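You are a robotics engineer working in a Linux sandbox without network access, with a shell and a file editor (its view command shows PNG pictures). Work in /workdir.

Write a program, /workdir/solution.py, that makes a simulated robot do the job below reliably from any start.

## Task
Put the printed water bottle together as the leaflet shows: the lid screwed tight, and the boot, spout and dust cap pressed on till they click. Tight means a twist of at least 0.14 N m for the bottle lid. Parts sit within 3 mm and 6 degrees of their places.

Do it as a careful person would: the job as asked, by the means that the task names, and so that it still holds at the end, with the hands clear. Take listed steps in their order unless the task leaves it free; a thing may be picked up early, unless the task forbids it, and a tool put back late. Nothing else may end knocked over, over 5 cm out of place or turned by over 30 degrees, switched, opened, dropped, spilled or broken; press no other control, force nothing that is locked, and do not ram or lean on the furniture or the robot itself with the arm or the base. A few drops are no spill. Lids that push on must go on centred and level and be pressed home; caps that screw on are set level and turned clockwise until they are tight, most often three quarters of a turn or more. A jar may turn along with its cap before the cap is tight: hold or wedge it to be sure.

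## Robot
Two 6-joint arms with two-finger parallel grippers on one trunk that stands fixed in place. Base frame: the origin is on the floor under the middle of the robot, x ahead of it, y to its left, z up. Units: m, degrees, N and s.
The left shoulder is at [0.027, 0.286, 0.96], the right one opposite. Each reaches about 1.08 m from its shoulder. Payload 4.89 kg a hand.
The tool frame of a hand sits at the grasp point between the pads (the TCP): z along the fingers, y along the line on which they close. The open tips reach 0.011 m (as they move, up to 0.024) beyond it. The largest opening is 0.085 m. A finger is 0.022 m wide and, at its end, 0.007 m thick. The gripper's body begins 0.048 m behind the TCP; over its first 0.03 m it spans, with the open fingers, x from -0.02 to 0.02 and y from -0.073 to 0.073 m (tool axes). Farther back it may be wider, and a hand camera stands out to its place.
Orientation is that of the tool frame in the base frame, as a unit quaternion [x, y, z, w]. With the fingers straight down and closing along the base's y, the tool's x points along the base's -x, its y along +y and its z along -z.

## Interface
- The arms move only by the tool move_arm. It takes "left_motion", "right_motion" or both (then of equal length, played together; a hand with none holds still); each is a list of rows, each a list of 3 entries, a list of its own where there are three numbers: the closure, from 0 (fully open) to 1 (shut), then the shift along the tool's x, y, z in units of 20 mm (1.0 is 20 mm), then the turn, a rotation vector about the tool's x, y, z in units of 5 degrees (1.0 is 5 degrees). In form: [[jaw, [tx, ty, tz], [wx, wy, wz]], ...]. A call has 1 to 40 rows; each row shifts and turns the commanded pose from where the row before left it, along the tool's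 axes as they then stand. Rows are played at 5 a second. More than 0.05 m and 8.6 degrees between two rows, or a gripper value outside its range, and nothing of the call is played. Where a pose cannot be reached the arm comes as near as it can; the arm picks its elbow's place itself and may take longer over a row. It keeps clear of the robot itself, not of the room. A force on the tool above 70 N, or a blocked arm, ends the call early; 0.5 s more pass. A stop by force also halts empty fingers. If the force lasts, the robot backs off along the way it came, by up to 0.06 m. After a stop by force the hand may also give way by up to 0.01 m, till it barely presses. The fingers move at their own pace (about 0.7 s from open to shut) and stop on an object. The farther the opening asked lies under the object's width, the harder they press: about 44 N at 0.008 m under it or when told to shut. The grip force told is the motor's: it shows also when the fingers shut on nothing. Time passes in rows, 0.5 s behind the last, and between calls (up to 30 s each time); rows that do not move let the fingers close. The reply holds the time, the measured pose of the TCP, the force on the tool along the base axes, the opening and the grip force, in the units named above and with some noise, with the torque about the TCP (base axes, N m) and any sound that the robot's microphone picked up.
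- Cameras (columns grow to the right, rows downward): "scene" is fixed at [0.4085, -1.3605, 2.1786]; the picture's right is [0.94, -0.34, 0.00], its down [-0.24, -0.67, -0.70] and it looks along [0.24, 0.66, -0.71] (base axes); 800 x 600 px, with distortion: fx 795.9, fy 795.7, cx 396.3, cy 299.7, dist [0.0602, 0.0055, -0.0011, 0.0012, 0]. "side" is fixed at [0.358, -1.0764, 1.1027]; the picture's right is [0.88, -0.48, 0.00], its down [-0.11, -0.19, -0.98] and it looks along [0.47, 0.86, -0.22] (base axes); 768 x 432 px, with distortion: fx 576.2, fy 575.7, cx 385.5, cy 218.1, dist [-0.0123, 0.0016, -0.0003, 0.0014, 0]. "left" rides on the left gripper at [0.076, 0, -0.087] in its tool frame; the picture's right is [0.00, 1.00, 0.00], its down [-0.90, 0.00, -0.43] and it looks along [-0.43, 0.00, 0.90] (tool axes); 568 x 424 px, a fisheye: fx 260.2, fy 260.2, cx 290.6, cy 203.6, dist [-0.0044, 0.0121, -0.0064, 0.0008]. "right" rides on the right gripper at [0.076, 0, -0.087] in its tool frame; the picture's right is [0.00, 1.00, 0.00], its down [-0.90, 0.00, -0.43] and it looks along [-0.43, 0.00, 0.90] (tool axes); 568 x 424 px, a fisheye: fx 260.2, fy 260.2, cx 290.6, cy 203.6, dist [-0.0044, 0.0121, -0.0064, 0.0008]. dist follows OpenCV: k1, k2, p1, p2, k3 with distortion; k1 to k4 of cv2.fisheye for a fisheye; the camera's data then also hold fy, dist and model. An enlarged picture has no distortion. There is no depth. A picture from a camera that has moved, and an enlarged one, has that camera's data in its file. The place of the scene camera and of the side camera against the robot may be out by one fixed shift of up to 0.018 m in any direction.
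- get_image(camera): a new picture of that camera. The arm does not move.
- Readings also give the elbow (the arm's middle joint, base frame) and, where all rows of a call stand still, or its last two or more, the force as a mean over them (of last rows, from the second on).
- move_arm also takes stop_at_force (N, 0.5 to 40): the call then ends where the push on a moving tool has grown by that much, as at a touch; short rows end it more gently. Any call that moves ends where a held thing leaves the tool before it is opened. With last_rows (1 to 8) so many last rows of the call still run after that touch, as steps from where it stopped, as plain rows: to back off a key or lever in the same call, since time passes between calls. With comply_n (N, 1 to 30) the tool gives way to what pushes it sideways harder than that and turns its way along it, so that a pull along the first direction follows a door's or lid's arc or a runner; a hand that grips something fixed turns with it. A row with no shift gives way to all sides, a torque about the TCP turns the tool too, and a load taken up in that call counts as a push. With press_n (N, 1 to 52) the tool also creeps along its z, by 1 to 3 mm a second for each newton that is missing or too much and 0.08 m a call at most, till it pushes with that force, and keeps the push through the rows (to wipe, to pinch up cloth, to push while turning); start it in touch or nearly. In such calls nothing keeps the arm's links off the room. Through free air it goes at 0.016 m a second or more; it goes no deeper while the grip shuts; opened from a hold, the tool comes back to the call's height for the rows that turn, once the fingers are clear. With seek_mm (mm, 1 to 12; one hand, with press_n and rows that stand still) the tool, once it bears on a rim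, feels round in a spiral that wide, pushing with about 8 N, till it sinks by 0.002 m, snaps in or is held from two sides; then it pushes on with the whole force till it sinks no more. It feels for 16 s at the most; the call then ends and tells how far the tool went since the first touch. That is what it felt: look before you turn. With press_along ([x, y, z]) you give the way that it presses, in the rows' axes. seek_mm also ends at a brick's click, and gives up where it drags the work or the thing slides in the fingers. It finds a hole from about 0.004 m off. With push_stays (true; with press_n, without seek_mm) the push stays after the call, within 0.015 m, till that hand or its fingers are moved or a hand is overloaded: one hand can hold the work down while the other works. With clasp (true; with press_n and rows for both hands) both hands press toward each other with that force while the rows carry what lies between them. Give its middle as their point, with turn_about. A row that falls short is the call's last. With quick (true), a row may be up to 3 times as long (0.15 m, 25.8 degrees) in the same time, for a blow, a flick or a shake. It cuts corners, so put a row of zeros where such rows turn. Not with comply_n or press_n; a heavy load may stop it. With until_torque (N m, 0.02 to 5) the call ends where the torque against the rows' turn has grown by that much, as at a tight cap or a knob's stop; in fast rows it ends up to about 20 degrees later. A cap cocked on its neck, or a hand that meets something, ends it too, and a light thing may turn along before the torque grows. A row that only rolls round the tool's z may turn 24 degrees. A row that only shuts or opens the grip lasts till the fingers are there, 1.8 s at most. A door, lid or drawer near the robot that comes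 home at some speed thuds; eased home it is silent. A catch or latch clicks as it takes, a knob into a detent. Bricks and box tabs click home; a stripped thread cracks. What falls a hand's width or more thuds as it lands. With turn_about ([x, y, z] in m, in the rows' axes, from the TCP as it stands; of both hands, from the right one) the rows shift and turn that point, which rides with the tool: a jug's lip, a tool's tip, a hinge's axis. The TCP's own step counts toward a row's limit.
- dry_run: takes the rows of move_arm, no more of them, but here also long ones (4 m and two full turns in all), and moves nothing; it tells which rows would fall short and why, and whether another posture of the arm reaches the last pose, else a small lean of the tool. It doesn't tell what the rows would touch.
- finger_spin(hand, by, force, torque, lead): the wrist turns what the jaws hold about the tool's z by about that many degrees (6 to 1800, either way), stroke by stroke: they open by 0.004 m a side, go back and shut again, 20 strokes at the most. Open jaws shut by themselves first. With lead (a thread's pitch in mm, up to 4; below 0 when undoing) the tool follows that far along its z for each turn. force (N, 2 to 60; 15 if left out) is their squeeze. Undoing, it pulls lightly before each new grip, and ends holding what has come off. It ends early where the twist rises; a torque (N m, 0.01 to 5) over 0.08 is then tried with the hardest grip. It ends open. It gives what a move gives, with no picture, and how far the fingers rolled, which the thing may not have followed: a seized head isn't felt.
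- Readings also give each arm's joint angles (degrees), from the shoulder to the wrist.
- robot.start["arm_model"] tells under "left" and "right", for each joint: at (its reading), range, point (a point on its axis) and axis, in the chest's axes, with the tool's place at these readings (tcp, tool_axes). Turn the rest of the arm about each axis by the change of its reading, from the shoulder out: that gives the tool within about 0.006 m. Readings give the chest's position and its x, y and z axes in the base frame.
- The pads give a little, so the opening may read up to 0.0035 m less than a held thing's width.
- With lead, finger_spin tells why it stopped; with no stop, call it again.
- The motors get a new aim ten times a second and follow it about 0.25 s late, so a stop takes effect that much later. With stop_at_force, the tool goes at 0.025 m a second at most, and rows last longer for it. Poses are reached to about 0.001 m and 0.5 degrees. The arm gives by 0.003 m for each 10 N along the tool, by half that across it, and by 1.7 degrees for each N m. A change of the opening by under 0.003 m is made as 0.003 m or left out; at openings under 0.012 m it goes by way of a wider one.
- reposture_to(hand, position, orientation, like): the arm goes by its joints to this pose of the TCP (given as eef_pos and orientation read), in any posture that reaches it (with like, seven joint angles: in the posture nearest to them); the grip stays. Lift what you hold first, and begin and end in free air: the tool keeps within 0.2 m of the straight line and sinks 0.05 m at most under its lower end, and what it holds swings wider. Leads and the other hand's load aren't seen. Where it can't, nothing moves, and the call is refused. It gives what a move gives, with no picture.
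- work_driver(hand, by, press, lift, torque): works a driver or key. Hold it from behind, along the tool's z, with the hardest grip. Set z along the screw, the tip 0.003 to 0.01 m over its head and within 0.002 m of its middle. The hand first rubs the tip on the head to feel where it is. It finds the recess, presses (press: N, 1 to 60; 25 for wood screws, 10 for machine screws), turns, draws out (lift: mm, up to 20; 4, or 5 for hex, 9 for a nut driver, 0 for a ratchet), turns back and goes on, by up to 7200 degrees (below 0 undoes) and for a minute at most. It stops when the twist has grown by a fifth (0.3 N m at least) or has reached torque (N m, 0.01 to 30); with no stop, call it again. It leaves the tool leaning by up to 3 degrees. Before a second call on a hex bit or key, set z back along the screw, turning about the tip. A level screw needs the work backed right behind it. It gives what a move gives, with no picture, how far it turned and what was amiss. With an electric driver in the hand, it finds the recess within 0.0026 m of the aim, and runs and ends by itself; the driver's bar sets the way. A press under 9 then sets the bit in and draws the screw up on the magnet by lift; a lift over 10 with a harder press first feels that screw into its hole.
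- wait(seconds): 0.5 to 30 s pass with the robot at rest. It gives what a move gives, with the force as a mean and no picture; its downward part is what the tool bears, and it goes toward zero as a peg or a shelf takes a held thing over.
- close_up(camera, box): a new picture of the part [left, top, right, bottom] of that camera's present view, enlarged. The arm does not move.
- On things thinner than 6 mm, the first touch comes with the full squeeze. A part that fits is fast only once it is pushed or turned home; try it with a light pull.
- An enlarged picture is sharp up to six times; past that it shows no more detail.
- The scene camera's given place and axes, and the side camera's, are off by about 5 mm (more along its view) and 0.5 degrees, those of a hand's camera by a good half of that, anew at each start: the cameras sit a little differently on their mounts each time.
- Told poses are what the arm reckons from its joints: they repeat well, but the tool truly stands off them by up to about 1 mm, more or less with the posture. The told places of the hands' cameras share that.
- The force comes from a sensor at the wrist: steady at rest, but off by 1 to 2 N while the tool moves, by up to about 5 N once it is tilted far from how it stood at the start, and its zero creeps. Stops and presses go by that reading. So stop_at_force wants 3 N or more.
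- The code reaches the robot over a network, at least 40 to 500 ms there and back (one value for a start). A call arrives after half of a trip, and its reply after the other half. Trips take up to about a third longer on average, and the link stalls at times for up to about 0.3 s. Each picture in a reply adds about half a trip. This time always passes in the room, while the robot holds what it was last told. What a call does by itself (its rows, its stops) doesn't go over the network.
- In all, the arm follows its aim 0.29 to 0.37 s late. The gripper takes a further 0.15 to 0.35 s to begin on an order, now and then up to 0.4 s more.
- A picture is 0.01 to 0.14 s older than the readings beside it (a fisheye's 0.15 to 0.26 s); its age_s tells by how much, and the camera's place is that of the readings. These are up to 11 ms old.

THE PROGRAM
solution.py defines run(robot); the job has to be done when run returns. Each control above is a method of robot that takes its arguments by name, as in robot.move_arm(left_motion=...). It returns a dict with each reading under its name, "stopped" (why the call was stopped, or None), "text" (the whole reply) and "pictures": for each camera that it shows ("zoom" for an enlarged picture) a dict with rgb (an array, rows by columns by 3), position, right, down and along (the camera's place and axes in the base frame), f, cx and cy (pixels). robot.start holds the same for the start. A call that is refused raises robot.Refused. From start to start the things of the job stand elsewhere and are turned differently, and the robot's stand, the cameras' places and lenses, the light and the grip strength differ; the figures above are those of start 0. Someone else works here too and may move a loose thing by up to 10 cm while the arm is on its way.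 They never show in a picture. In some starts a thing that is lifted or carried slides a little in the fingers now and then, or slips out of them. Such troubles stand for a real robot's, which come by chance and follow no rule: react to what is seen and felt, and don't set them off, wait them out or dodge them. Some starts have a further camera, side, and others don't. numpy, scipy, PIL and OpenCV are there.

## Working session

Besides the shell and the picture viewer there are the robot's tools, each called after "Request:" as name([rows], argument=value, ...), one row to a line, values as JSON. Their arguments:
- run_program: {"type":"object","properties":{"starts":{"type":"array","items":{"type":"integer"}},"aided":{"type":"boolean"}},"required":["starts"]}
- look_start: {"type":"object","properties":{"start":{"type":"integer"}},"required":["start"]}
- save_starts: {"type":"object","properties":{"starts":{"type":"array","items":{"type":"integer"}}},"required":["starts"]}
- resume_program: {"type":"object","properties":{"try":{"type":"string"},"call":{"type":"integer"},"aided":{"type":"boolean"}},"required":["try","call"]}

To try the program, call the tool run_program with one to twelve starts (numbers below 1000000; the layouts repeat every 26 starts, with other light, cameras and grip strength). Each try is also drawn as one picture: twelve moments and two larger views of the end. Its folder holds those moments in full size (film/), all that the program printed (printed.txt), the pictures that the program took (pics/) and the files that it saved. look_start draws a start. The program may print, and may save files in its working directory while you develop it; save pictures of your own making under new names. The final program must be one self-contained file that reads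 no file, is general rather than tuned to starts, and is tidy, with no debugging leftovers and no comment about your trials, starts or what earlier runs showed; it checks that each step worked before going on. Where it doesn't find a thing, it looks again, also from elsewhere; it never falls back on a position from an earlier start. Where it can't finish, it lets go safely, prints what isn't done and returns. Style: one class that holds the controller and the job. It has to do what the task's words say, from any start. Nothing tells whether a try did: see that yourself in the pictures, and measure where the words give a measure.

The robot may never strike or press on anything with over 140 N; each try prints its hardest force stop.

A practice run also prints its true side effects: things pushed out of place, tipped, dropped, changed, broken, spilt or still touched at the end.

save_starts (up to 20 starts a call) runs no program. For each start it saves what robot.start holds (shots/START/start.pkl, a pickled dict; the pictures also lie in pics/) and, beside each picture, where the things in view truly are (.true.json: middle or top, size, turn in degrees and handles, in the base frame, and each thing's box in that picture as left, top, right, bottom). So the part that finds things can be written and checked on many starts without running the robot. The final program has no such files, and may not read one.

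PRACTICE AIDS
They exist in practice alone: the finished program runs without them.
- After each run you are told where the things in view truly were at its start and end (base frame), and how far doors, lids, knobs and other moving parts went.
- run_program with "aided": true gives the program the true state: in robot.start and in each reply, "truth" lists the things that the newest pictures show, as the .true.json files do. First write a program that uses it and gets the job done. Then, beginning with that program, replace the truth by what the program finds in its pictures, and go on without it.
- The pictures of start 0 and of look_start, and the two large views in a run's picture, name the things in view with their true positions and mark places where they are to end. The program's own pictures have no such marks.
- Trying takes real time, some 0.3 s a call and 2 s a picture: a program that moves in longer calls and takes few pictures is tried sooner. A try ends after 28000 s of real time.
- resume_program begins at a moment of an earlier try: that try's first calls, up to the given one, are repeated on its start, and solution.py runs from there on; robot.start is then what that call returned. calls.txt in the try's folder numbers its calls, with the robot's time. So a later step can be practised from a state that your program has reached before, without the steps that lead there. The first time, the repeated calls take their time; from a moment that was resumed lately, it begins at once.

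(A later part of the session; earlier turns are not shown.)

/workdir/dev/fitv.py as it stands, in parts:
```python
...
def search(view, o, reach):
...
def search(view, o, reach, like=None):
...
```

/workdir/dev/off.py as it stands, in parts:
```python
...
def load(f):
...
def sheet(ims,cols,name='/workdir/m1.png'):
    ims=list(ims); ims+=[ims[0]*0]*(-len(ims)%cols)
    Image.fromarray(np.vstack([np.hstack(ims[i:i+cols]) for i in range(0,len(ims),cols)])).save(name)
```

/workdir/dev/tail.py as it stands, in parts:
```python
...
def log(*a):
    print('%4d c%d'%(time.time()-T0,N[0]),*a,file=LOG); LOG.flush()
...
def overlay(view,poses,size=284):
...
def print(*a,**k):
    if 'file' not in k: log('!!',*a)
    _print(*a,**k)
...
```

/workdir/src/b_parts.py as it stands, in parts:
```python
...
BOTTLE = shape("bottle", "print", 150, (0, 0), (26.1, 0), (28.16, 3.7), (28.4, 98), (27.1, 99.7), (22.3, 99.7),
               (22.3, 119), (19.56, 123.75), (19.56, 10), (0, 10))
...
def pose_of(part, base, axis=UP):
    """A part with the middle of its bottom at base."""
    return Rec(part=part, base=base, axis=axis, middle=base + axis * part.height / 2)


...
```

View /workdir/m1.png

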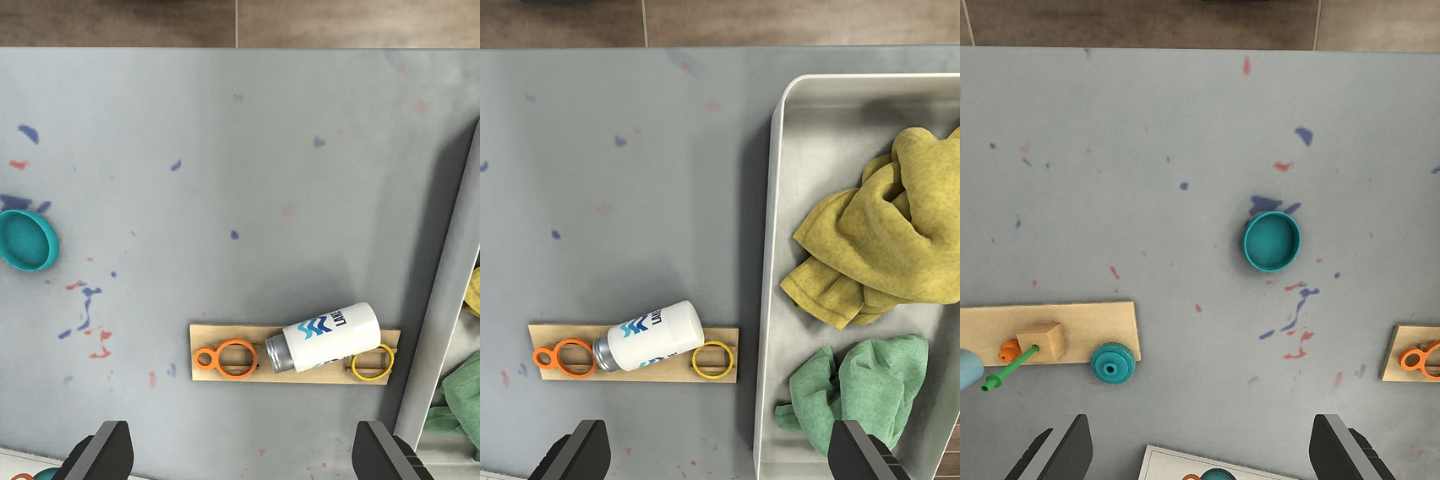

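```bash
cd /workdir; cat dev/off.py; python3 - <<'E'
import sys; sys.path.insert(0,'dev')
from off import *
d=load('runs/042_start29/ov/109_held_bottle.pkl')
print(type(d), d.keys() if isinstance(d,dict) else d)
E
```

```text
import numpy as np, pickle, glob, time, os, sys
from PIL import Image
np.set_printoptions(suppress=True,linewidth=200,precision=3)
for f in sorted(glob.glob('/workdir/src/[a-e]_*.py')): exec(compile(open(f).read(),f,'exec'))
_t=open('/workdir/dev/tail.py').read(); exec(_t[_t.index('def mm('):_t.index('def keep(')])
BY={p.name:p for p in (*PARTS,BLOCK,MOUTH)}
import json
@lru_cache(None)
def shots(run): return [(f[:-4]+'png',json.load(open(f))) for f in sorted(glob.glob(run+'/pics/*_zoom.json'))]
def picture(run,v,tool):
    if hasattr(v,'nth'): return shots(run)[v.nth][0]
    eye=v.place+v.tool@v.eye if tool else v.eye; ax=v.tool@v.axes if tool else v.axes
    return min(shots(run),key=lambda s:length(np.array(s[1]['position'])-eye)+length(np.array(s[1]['along'])-ax[:,2])+abs(s[1]['f']-v.f))[0]
def load(f):
    d=pickle.load(open(f,'rb')); run=f.split('/ov/')[0]; V=[]
    for v in d['views']:
        v=Rec(**v); rgb=np.array(Image.open(picture(run,v,'_held_' in f)).convert('RGB'))
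        v.image=cv2.GaussianBlur(rgb.astype(np.float32),(0,0),.9); v.logs=np.log(v.image/v.white+.04); v.maps={}
        v.things=[pose_of(BY[n],b,a) for n,b,a in v.things]
        mask=np.pad(np.ones(np.subtract(rgb.shape[:2],12),np.uint8),6); tool='_held_' in f
        for pts in hand_boxes(round(v.width/MM))[:7]:
            cv2.fillConvexPoly(mask,cv2.convexHull(np.clip(project(v,pts if tool else v.place+pts@v.tool.T),-9999,9999).astype(np.int32)),0)
        v.open=mask>0; V.append(v)
    p=pose_of(BY[d['part']],d['base'],d['axis']); t=d['truth']
    p.true=t and np.array(t['centre'])-(heading(t['yaw'])*.0135 if p.part is LOOP else 0); p.tilt=t and t['tilt']
    return p,V
def files(run,pat): return sorted(glob.glob(f'/workdir/runs/{run}*/ov/{pat}.pkl'))
def sheet(ims,cols,name='/workdir/m1.png'):
    ims=list(ims); ims+=[ims[0]*0]*(-len(ims)%cols)
    Image.fromarray(np.vstack([np.hstack(ims[i:i+cols]) for i in range(0,len(ims),cols)])).save(name)
<class 'tuple'> (namespace(part=namespace(name='bottle', colour='print', patch=0.00015, section=array([[0.   , 0.   ],
       [0.026, 0.   ],
       [0.028, 0.004],
       [0.028, 0.098],
       [0.027, 0.1  ],
       [0.022, 0.1  ],
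       [0.022, 0.119],
       [0.02 , 0.124],
       [0.02 , 0.01 ],
       [0.   , 0.01 ],
       [0.   , 0.   ]]), radius=np.float64(0.028399999999999998), girth=np.float64(0.028399999999999998), height=np.float64(0.12375), on=namespace(name='boot', colour='teal', patch=0.0034, section=array([[0.   , 0.   ],
       [0.03 , 0.   ],
       [0.031, 0.002],
       [0.031, 0.019],
       [0.031, 0.02 ],
       [0.029, 0.02 ],
       [0.028, 0.018],
       [0.028, 0.004],
       [0.   , 0.004],
       [0.   , 0.   ]]), radius=np.float64(0.03144), girth=np.float64(0.03144), height=np.float64(0.0198), on=None, seat=0.0, rim=0.0, entered=0.0, grips=[namespace(base=array([ 0.   , -0.029,  0.032]), axis=array([ 0.,  0., -1.]), tilt=0, rank=0, width=0.0035, opening=0.028, ask=0.0), namespace(base=array([0.   , 0.029, 0.032]), axis=array([ 0.,  0., -1.]), tilt=0, rank=0, width=0.0035, opening=0.028, ask=0.0), namespace(base=array([-0.003, -0.029,  0.032]), axis=array([ 0.174,  0.   , -0.985]), tilt=10, rank=0, width=0.0035, opening=0.028, ask=0.0), namespace(base=array([-0.003,  0.029,  0.032]), axis=array([ 0.174,  0.   , -0.985]), tilt=10, rank=0, width=0.0035, opening=0.028, ask=0.0), namespace(base=array([ 0.003, -0.029,  0.032]), axis=array([-0.174,  0.   , -0.985]), tilt=-10, rank=0, width=0.0035, opening=0.028, ask=0.0), namespace(base=array([0.003, 0.029, 0.032]), axis=array([-0.174,  0.   , -0.985]), tilt=-10, rank=0, width=0.0035, opening=0.028, ask=0.0), namespace(base=array([-0.005, -0.029,  0.031]), axis=array([ 0.342,  0.   , -0.94 ]), tilt=20, rank=0, width=0.0035, opening=0.028, ask=0.0), namespace(base=array([-0.005,  0.029,  0.031]), axis=array([ 0.342,  0.   , -0.94 ]), tilt=20, rank=0, width=0.0035, opening=0.028, ask=0.0), namespace(base=array([ 0.005, -0.029,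  0.031]), axis=array([-0.342,  0.   , -0.94 ]), tilt=-20, rank=0, width=0.0035, opening=0.028, ask=0.0), namespace(base=array([0.005, 0.029, 0.031]), axis=array([-0.342,  0.   , -0.94 ]), tilt=-20, rank=0, width=0.0035, opening=0.028, ask=0.0), namespace(base=array([-0.009,  0.   ,  0.01 ]), axis=array([0.866, 0.   , 0.5  ]), tilt=120, rank=0, width=0.062, opening=0.082, ask=0.052000000000000005), namespace(base=array([-0.007,  0.   ,  0.008]), axis=array([0.707, 0.   , 0.707]), tilt=135, rank=0, width=0.062, opening=0.082, ask=0.052000000000000005)]), seat=0.004, rim=0.02, entered=0.012, grips=[namespace(base=array([0.   , 0.   , 0.124]), axis=array([ 0.,  0., -1.]), tilt=0, rank=0, width=0.0446, opening=0.066, ask=0.034), namespace(base=array([0.074, 0.   , 0.046]), axis=array([-0.866,  0.   , -0.5  ]), tilt=-60, rank=0, width=0.0565, opening=0.078, ask=0.046), namespace(base=array([0.074, 0.   , 0.052]), axis=array([-0.866,  0.   , -0.5  ]), tilt=-60, rank=1, width=0.0565, opening=0.078, ask=0.046), namespace(base=array([0.074, 0.   , 0.057]), axis=array([-0.866,  0.   , -0.5  ]), tilt=-60, rank=2, width=0.0565, opening=0.078, ask=0.046), namespace(base=array([-0.06 ,  0.   , -0.056]), axis=array([0.707, 0.   , 0.707]), tilt=135, rank=0, width=0.0565, opening=0.078, ask=0.046), namespace(base=array([-0.06,  0.  , -0.05]), axis=array([0.707, 0.   , 0.707]), tilt=135, rank=1, width=0.0565, opening=0.078, ask=0.046), namespace(base=array([-0.06 ,  0.   , -0.045]), axis=array([0.707, 0.   , 0.707]), tilt=135, rank=2, width=0.0565, opening=0.078, ask=0.046), namespace(base=array([ 0.074,  0.   , -0.039]), axis=array([-0.866,  0.   ,  0.5  ]), tilt=-120, rank=0, width=0.0565, opening=0.078, ask=0.046), namespace(base=array([ 0.074,  0.   , -0.033]), axis=array([-0.866,  0.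   ,  0.5  ]), tilt=-120, rank=1, width=0.0565, opening=0.078, ask=0.046), namespace(base=array([ 0.074,  0.   , -0.028]), axis=array([-0.866,  0.   ,  0.5  ]), tilt=-120, rank=2, width=0.0565, opening=0.078, ask=0.046), namespace(base=array([-0.082,  0.   ,  0.026]), axis=array([ 0.966,  0.   , -0.259]), tilt=75, rank=0, width=0.0565, opening=0.078, ask=0.046), namespace(base=array([-0.082,  0.   ,  0.032]), axis=array([ 0.966,  0.   , -0.259]), tilt=75, rank=1, width=0.0565, opening=0.078, ask=0.046), namespace(base=array([-0.082,  0.   ,  0.037]), axis=array([ 0.966,  0.   , -0.259]), tilt=75, rank=2, width=0.0565, opening=0.078, ask=0.046), namespace(base=array([-0.022,  0.   ,  0.086]), axis=array([ 0.259,  0.   , -0.966]), tilt=15, rank=0, width=0.0565, opening=0.078, ask=0.046), namespace(base=array([-0.022,  0.   ,  0.092]), axis=array([ 0.259,  0.   , -0.966]), tilt=15, rank=1, width=0.0565, opening=0.078, ask=0.046), namespace(base=array([-0.022,  0.   ,  0.097]), axis=array([ 0.259,  0.   , -0.966]), tilt=15, rank=2, width=0.0565, opening=0.078, ask=0.046), namespace(base=array([0.06 , 0.   , 0.064]), axis=array([-0.707,  0.   , -0.707]), tilt=-45, rank=0, width=0.0565, opening=0.078, ask=0.046), namespace(base=array([0.06, 0.  , 0.07]), axis=array([-0.707,  0.   , -0.707]), tilt=-45, rank=1, width=0.0565, opening=0.078, ask=0.046), namespace(base=array([0.06 , 0.   , 0.075]), axis=array([-0.707,  0.   , -0.707]), tilt=-45, rank=2, width=0.0565, opening=0.078, ask=0.046), namespace(base=array([ 0.082,  0.   , -0.018]), axis=array([-0.966,  0.   ,  0.259]), tilt=-105, rank=0, width=0.0565, opening=0.078, ask=0.046), namespace(base=array([ 0.082,  0.   , -0.012]), axis=array([-0.966,  0.   ,  0.259]), tilt=-105, rank=1, width=0.0565, opening=0.078, ask=0.046), namespace(base=array([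 0.082,  0.   , -0.007]), axis=array([-0.966,  0.   ,  0.259]), tilt=-105, rank=2, width=0.0565, opening=0.078, ask=0.046), namespace(base=array([-0.085,  0.   ,  0.004]), axis=array([ 1.,  0., -0.]), tilt=90, rank=0, width=0.0565, opening=0.078, ask=0.046), namespace(base=array([-0.085,  0.   ,  0.01 ]), axis=array([ 1.,  0., -0.]), tilt=90, rank=1, width=0.0565, opening=0.078, ask=0.046), namespace(base=array([-0.085,  0.   ,  0.015]), axis=array([ 1.,  0., -0.]), tilt=90, rank=2, width=0.0565, opening=0.078, ask=0.046), namespace(base=array([-0.042,  0.   ,  0.077]), axis=array([ 0.5  ,  0.   , -0.866]), tilt=30, rank=0, width=0.0565, opening=0.078, ask=0.046), namespace(base=array([-0.042,  0.   ,  0.083]), axis=array([ 0.5  ,  0.   , -0.866]), tilt=30, rank=1, width=0.0565, opening=0.078, ask=0.046), namespace(base=array([-0.042,  0.   ,  0.088]), axis=array([ 0.5  ,  0.   , -0.866]), tilt=30, rank=2, width=0.0565, opening=0.078, ask=0.046), namespace(base=array([0.042, 0.   , 0.077]), axis=array([-0.5  ,  0.   , -0.866]), tilt=-30, rank=0, width=0.0565, opening=0.078, ask=0.046), namespace(base=array([0.042, 0.   , 0.083]), axis=array([-0.5  ,  0.   , -0.866]), tilt=-30, rank=1, width=0.0565, opening=0.078, ask=0.046), namespace(base=array([0.042, 0.   , 0.088]), axis=array([-0.5  ,  0.   , -0.866]), tilt=-30, rank=2, width=0.0565, opening=0.078, ask=0.046), namespace(base=array([0.085, 0.   , 0.004]), axis=array([-1.,  0., -0.]), tilt=-90, rank=0, width=0.0565, opening=0.078, ask=0.046), namespace(base=array([0.085, 0.   , 0.01 ]), axis=array([-1.,  0., -0.]), tilt=-90, rank=1, width=0.0565, opening=0.078, ask=0.046), namespace(base=array([0.085, 0.   , 0.015]), axis=array([-1.,  0., -0.]), tilt=-90, rank=2, width=0.0565, opening=0.078, ask=0.046), namespace(base=array([-0.082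,  0.   , -0.018]), axis=array([0.966, 0.   , 0.259]), tilt=105, rank=0, width=0.0565, opening=0.078, ask=0.046), namespace(base=array([-0.082,  0.   , -0.012]), axis=array([0.966, 0.   , 0.259]), tilt=105, rank=1, width=0.0565, opening=0.078, ask=0.046), namespace(base=array([-0.082,  0.   , -0.007]), axis=array([0.966, 0.   , 0.259]), tilt=105, rank=2, width=0.0565, opening=0.078, ask=0.046), namespace(base=array([-0.06 ,  0.   ,  0.064]), axis=array([ 0.707,  0.   , -0.707]), tilt=45, rank=0, width=0.0565, opening=0.078, ask=0.046), namespace(base=array([-0.06,  0.  ,  0.07]), axis=array([ 0.707,  0.   , -0.707]), tilt=45, rank=1, width=0.0565, opening=0.078, ask=0.046), namespace(base=array([-0.06 ,  0.   ,  0.075]), axis=array([ 0.707,  0.   , -0.707]), tilt=45, rank=2, width=0.0565, opening=0.078, ask=0.046), namespace(base=array([0.022, 0.   , 0.086]), axis=array([-0.259,  0.   , -0.966]), tilt=-15, rank=0, width=0.0565, opening=0.078, ask=0.046), namespace(base=array([0.022, 0.   , 0.092]), axis=array([-0.259,  0.   , -0.966]), tilt=-15, rank=1, width=0.0565, opening=0.078, ask=0.046), namespace(base=array([0.022, 0.   , 0.097]), axis=array([-0.259,  0.   , -0.966]), tilt=-15, rank=2, width=0.0565, opening=0.078, ask=0.046), namespace(base=array([0.082, 0.   , 0.026]), axis=array([-0.966,  0.   , -0.259]), tilt=-75, rank=0, width=0.0565, opening=0.078, ask=0.046), namespace(base=array([0.082, 0.   , 0.032]), axis=array([-0.966,  0.   , -0.259]), tilt=-75, rank=1, width=0.0565, opening=0.078, ask=0.046), namespace(base=array([0.082, 0.   , 0.037]), axis=array([-0.966,  0.   , -0.259]), tilt=-75, rank=2, width=0.0565, opening=0.078, ask=0.046), namespace(base=array([-0.074,  0.   , -0.039]), axis=array([0.866, 0.   , 0.5  ]), tilt=120, rank=0, width=0.0565, opening=0.078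, ask=0.046), namespace(base=array([-0.074,  0.   , -0.033]), axis=array([0.866, 0.   , 0.5  ]), tilt=120, rank=1, width=0.0565, opening=0.078, ask=0.046), namespace(base=array([-0.074,  0.   , -0.028]), axis=array([0.866, 0.   , 0.5  ]), tilt=120, rank=2, width=0.0565, opening=0.078, ask=0.046), namespace(base=array([ 0.06 ,  0.   , -0.056]), axis=array([-0.707,  0.   ,  0.707]), tilt=-135, rank=0, width=0.0565, opening=0.078, ask=0.046), namespace(base=array([ 0.06,  0.  , -0.05]), axis=array([-0.707,  0.   ,  0.707]), tilt=-135, rank=1, width=0.0565, opening=0.078, ask=0.046), namespace(base=array([ 0.06 ,  0.   , -0.045]), axis=array([-0.707,  0.   ,  0.707]), tilt=-135, rank=2, width=0.0565, opening=0.078, ask=0.046), namespace(base=array([-0.074,  0.   ,  0.046]), axis=array([ 0.866,  0.   , -0.5  ]), tilt=60, rank=0, width=0.0565, opening=0.078, ask=0.046), namespace(base=array([-0.074,  0.   ,  0.052]), axis=array([ 0.866,  0.   , -0.5  ]), tilt=60, rank=1, width=0.0565, opening=0.078, ask=0.046), namespace(base=array([-0.074,  0.   ,  0.057]), axis=array([ 0.866,  0.   , -0.5  ]), tilt=60, rank=2, width=0.0565, opening=0.078, ask=0.046)]), base=array([0.074, 0.001, 0.045]), axis=array([-0.876, -0.014, -0.483]), middle=array([0.02 , 0.   , 0.015]), true=array([0.854, 0.33 , 0.776]), tilt=90), [namespace(hand='left', place=array([0.865, 0.31 , 0.81 ]), tool=array([[-0.28 ,  0.948, -0.153],
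       [ 0.841,  0.319,  0.436],
       [ 0.462, -0.007, -0.887]]), eye=array([ 0.076,  0.002, -0.082]), axes=array([[-0.011, -0.9  , -0.435],
       [ 1.   , -0.009, -0.008],
       [ 0.003, -0.435,  0.901]]), f=225.6, centre=array([285.3, 250.6]), things=[], call=109, white=array([155.446, 158.944, 156.81 ], dtype=float32), width=0.0554, image=array([[[121.444, 102.021,  78.882],
        [122.811, 103.003,  79.846],
        [124.505, 104.083,  81.228],
        ...,
        [ 89.292, 115.157,  90.312],
        [ 87.878, 113.746,  89.054],
        [ 87.786, 113.6  ,  88.857]],

       [[122.451, 102.917,  79.94 ],
        [123.631, 103.726,  80.698],
        [124.819, 104.363,  81.489],
        ...,
        [ 89.889, 115.732,  90.741],
        [ 88.798, 114.658,  89.856],
        [ 88.691, 114.561,  89.781]],

       [[123.416, 103.696,  81.137],
        [124.585, 104.58 ,  81.931],
        [125.592, 105.132,  82.449],
        ...,
        [ 91.121, 116.909,  91.692],
        [ 90.53 , 116.369,  91.326],
        [ 90.363, 116.38 ,  91.357]],

       ...,

       [[ 77.081,  77.134,  72.894],
        [ 77.301,  77.443,  73.221],
        [ 78.308,  78.678,  74.508],
        ...,
        [ 89.915,  90.086,  85.587],
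        [ 89.852,  89.826,  85.278],
        [ 90.019,  89.867,  85.374]],

       [[ 79.374,  79.48 ,  75.034],
        [ 79.683,  79.701,  75.492],
        [ 80.217,  80.415,  76.467],
        ...,
        [ 89.877,  90.035,  85.934],
        [ 89.753,  89.754,  85.435],
        [ 89.877,  89.773,  85.327]],

       [[ 80.517,  80.685,  75.916],
        [ 80.879,  80.917,  76.507],
        [ 81.196,  81.475,  77.427],
        ...,
        [ 89.81 ,  90.046,  86.026],
        [ 89.67 ,  89.673,  85.401],
        [ 89.774,  89.61 ,  85.178]]], shape=(568, 568, 3), dtype=float32), logs=array([[[-0.197, -0.383, -0.611],
        [-0.186, -0.374, -0.599],
        [-0.173, -0.364, -0.583],
        ...,
        [-0.487, -0.269, -0.485],
        [-0.502, -0.28 , -0.498],
        [-0.503, -0.281, -0.5  ]],

       [[-0.189, -0.375, -0.598],
        [-0.18 , -0.367, -0.589],
        [-0.171, -0.362, -0.58 ],
        ...,
        [-0.481, -0.264, -0.48 ],
        [-0.492, -0.273, -0.489],
        [-0.493, -0.273, -0.49 ]],

       [[-0.182, -0.368, -0.584],
        [-0.173, -0.36 , -0.575],
        [-0.165, -0.355, -0.57 ],
        ...,
        [-0.468, -0.254, -0.47 ],
        [-0.474, -0.259, -0.474],
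        [-0.476, -0.259, -0.474]],

       ...,

       [[-0.624, -0.644, -0.683],
        [-0.621, -0.64 , -0.679],
        [-0.609, -0.625, -0.663],
        ...,
        [-0.481, -0.5  , -0.535],
        [-0.481, -0.502, -0.538],
        [-0.479, -0.502, -0.537]],

       [[-0.597, -0.616, -0.657],
        [-0.593, -0.614, -0.651],
        [-0.587, -0.605, -0.639],
        ...,
        [-0.481, -0.5  , -0.531],
        [-0.482, -0.503, -0.536],
        [-0.481, -0.503, -0.538]],

       [[-0.583, -0.602, -0.646],
        [-0.579, -0.599, -0.639],
        [-0.576, -0.593, -0.628],
        ...,
        [-0.482, -0.5  , -0.53 ],
        [-0.483, -0.504, -0.537],
        [-0.482, -0.505, -0.539]]], shape=(568, 568, 3), dtype=float32), maps={}, open=array([[False, False, False, ..., False, False, False],
       [False, False, False, ..., False, False, False],
       [False, False, False, ..., False, False, False],
       ...,
       [False, False, False, ..., False, False, False],
       [False, False, False, ..., False, False, False],
       [False, False, False, ..., False, False, False]], shape=(568, 568)))])
```

```bash
cd /workdir; python3 - <<'E'
import sys; sys.path.insert(0,'dev')
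from off import *
p,V=load('runs/042_start29/ov/109_held_bottle.pkl')
v=V[0]
# true pose in the tool frame
q,_=load('runs/042_start29/ov/107_stand_bottle.pkl')
t=pose_of(BOTTLE,(q.base-v.place)@v.tool,q.axis@v.tool)
print(q.base,q.axis,v.place)
sheet([overlay(v,[t],568),overlay(v,[],568)],2)
E
```

```text
[0.836 0.392 0.774] [ 0.332 -0.943  0.026] [0.865 0.31  0.81 ]
```

View /workdir/m1.png

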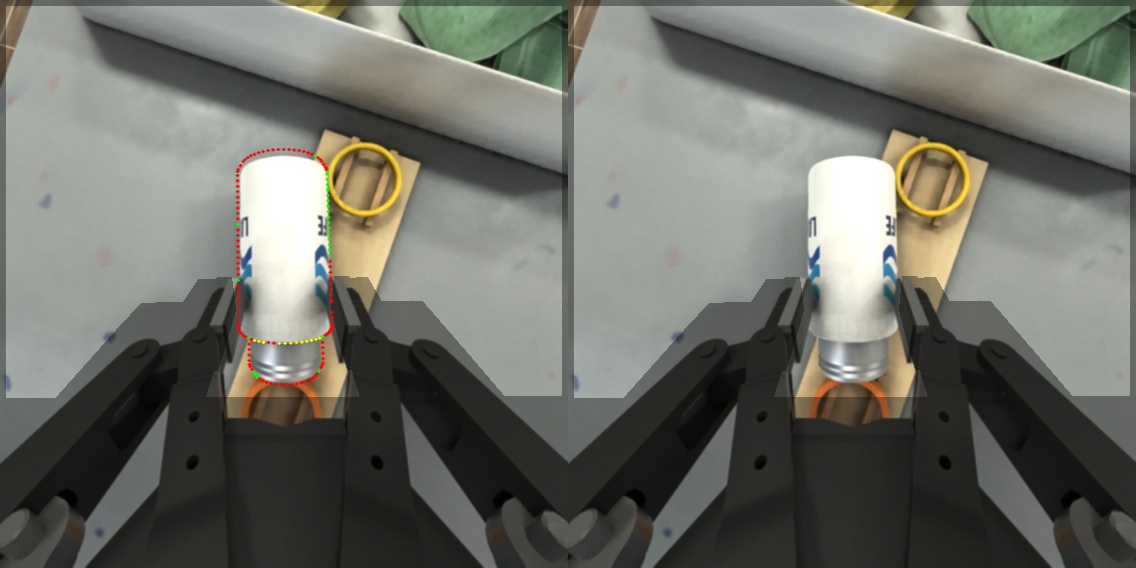

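```bash
cd /workdir; python3 - <<'E'
import glob,re,collections
D=collections.defaultdict(list)
for f in glob.glob('runs/03[3-9]*/log.txt')+glob.glob('runs/042*/log.txt'):
    for l in open(f):
        m=re.search(r'look (.*) (left|right) (OK|NONE) \d \((.*?)\) share (\S+) err\((.*?)\) tilt (\S+)/(\d+)( vs)?',l)
        if m:
            e=max(abs(float(x)) for x in m[6].split())
            D[m[1],'true' if e<8 else 'false',m[3],bool(m[9])].append(float(m[5]))
for k in sorted(D): v=sorted(D[k]); print(k,len(v),v[:4] if k[1]=='true' else v[-4:])
E
cat dev/rep.py
```

```text
('boot', 'false', 'OK', False) 2 [0.99, 0.99]
('boot', 'true', 'OK', False) 37 [0.97, 0.97, 0.98, 0.98]
('boot', 'true', 'OK', True) 41 [0.97, 0.97, 0.97, 0.98]
('bottle', 'false', 'NONE', False) 2 [0.23, 0.35]
('bottle', 'false', 'OK', False) 22 [0.46, 0.46, 0.46, 0.51]
('bottle', 'true', 'OK', False) 35 [0.47, 0.79, 0.79, 0.8]
('bottle', 'true', 'OK', True) 26 [0.59, 0.68, 0.69, 0.69]
('carry loop', 'true', 'OK', False) 19 [0.87, 0.87, 0.88, 0.88]
('carry loop', 'true', 'OK', True) 18 [0.6, 0.71, 0.73, 0.74]
('dust cap', 'false', 'NONE', False) 7 [0.0, 0.03, 0.1, 0.13]
('dust cap', 'false', 'OK', False) 1 [0.9]
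('dust cap', 'true', 'OK', False) 26 [0.58, 0.61, 0.63, 0.63]
('dust cap', 'true', 'OK', True) 18 [0.77, 0.81, 0.82, 0.83]
('lid', 'false', 'NONE', False) 1 [0.0]
('lid', 'true', 'OK', False) 24 [0.61, 0.61, 0.62, 0.62]
('lid', 'true', 'OK', True) 78 [0.67, 0.67, 0.67, 0.68]
('sealing ring', 'false', 'NONE', False) 6 [0.0, 0.12, 0.12, 0.16]
('sealing ring', 'true', 'OK', False) 24 [0.97, 0.98, 0.98, 0.98]
('sealing ring', 'true', 'OK', True) 32 [0.64, 0.65, 0.65, 0.67]
('spout', 'false', 'NONE', False) 1 [0.0]
('spout', 'true', 'OK', False) 68 [0.92, 0.95, 0.95, 0.95]
('spout', 'true', 'OK', True) 22 [0.87, 0.92, 0.93, 0.94]
('straw', 'true', 'OK', False) 24 [0.72, 0.78, 0.79, 0.82]
('straw', 'true', 'OK', True) 18 [0.67, 0.71, 0.72, 0.72]
import re
def method(s,name,new):
    """replace a method of the class by new text"""
    a=s.index('    def %s('%name); m=re.search(r'\n\n(    def |    # ---|\ndef )',s[a:]); b=a+m.start()
    return s[:a]+new.strip('\n')+s[b:]
def sub(s,old,new):
    assert s.count(old)==1,(s.count(old),old); return s.replace(old,new)
```

```bash
cd /workdir; grep -H "look bottle" runs/03[3-9]*/log.txt runs/042*/log.txt | grep "share 0.\(47\|51\)" | cut -c1-170;  grep -H "look dust cap" runs/03[3-9]*/log.txt | grep "share 0.90" | cut -c1-170; grep -h "stand-off" runs/03[3-9]*/log.txt runs/042*/log.txt | awk '{print $5}' | sort -n | head -12 | tr '\n' ' '; echo; grep -H "held share" runs/03[3-9]*/log.txt runs/042*/log.txt | awk '$6<0.5' | cut -c1-150
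```

```text
runs/033_start0/log.txt: 172 c98 look bottle left OK 2 (874.7 208.7 806.0) share 0.47 err(-4.3 -1.3 -4.0) tilt 6.4/0 
runs/036_start6/log.txt: 253 c109 look bottle left OK 2 (1017.0 112.4 767.8) share 0.51 err(19.0 -11.6 -0.2) tilt 91.5/90 
runs/033_start26/log.txt: 863 c347 look dust cap right OK 2 (925.8 -536.8 764.6) share 0.90 err(-1.2 0.2 -1.4) tilt 12.0/11 
runs/034_start8/log.txt:1303 c414 look dust cap right OK 2 (831.9 -394.3 758.8) share 0.90 err(2.9 -0.3 -9.2) tilt 163.2/17 
runs/034_start8/log.txt:1479 c473 look dust cap right OK 2 (745.7 0.8 894.7) share 0.90 err(0.7 -0.2 -0.3) tilt 0.4/0 vs seat (-0.1 -0.5 0.0)
0.00 0.00 0.00 0.00 0.03 0.14 0.49 0.57 0.58 0.58 0.58 0.59 
runs/033_start11/log.txt: 202 c105 held share 0.42 off grip (-2.2 0.2 -0.1) 1.3 deg w 56.0 err(1.9 1.3 1.0) tilt 90.9/90
runs/034_start1/log.txt: 264 c105 held share 0.45 off grip (-2.1 0.7 3.8) 1.4 deg w 55.9 err(3.0 1.1 -0.7) tilt 89.0/90
runs/034_start8/log.txt: 344 c121 held share 0.36 off grip (-1.9 -2.2 3.9) 1.6 deg w 55.2 err(5.3 0.5 -1.1) tilt 89.0/90
runs/036_start12/log.txt: 210 c105 held share 0.47 off grip (0.6 -0.1 -0.1) 0.1 deg w 56.1 err(-1.6 -0.7 -0.2) tilt 89.8/90
runs/036_start12/log.txt: 247 c121 held share 0.39 off grip (-10.1 0.3 -9.2) 6.3 deg w 54.8 err(0.1 -0.4 6.6) tilt 96.5/90
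runs/036_start6/log.txt: 269 c116 held share 0.26 off grip (-0.0 -0.3 0.7) 0.7 deg w 56.1 err(19.9 -11.3 0.4) tilt 90.7/90
runs/036_start9/log.txt: 204 c105 held share 0.45 off grip (-0.4 -0.7 2.3) 1.1 deg w 56.0 err(0.6 0.9 -0.4) tilt 89.6/90
runs/042_start27/log.txt: 247 c109 held share 0.34 off grip (-9.2 0.4 -3.1) 4.6 deg w 56.1 err(1.2 1.0 3.3) tilt 93.5/90
runs/042_start29/log.txt: 249 c109 held share 0.11 off grip (0.6 0.9 -1.5) 1.4 deg w 55.4 err(2.8 3.9 30.0) tilt 88.7/90
runs/042_start37/log.txt: 274 c126 held share 0.41 off grip (-1.2 -0.4 0.7) 0.6 deg w 56.1 err(1.3 -0.1 -0.1) tilt 90.3/90
```

```bash
cd /workdir; python3 - <<'E'
import sys; sys.path.insert(0,'dev')
from off import *
fs=['033_start11/ov/105','034_start1/ov/105','034_start8/ov/121','036_start12/ov/105','036_start12/ov/121','036_start9/ov/105','042_start27/ov/109','042_start37/ov/126']
ims=[]
for f in fs:
    g=glob.glob('runs/'+f+'_held*.jpg')[0]; ims.append(np.array(Image.open(g)))
sheet(ims,4)
E
```

```text
(no output)
```

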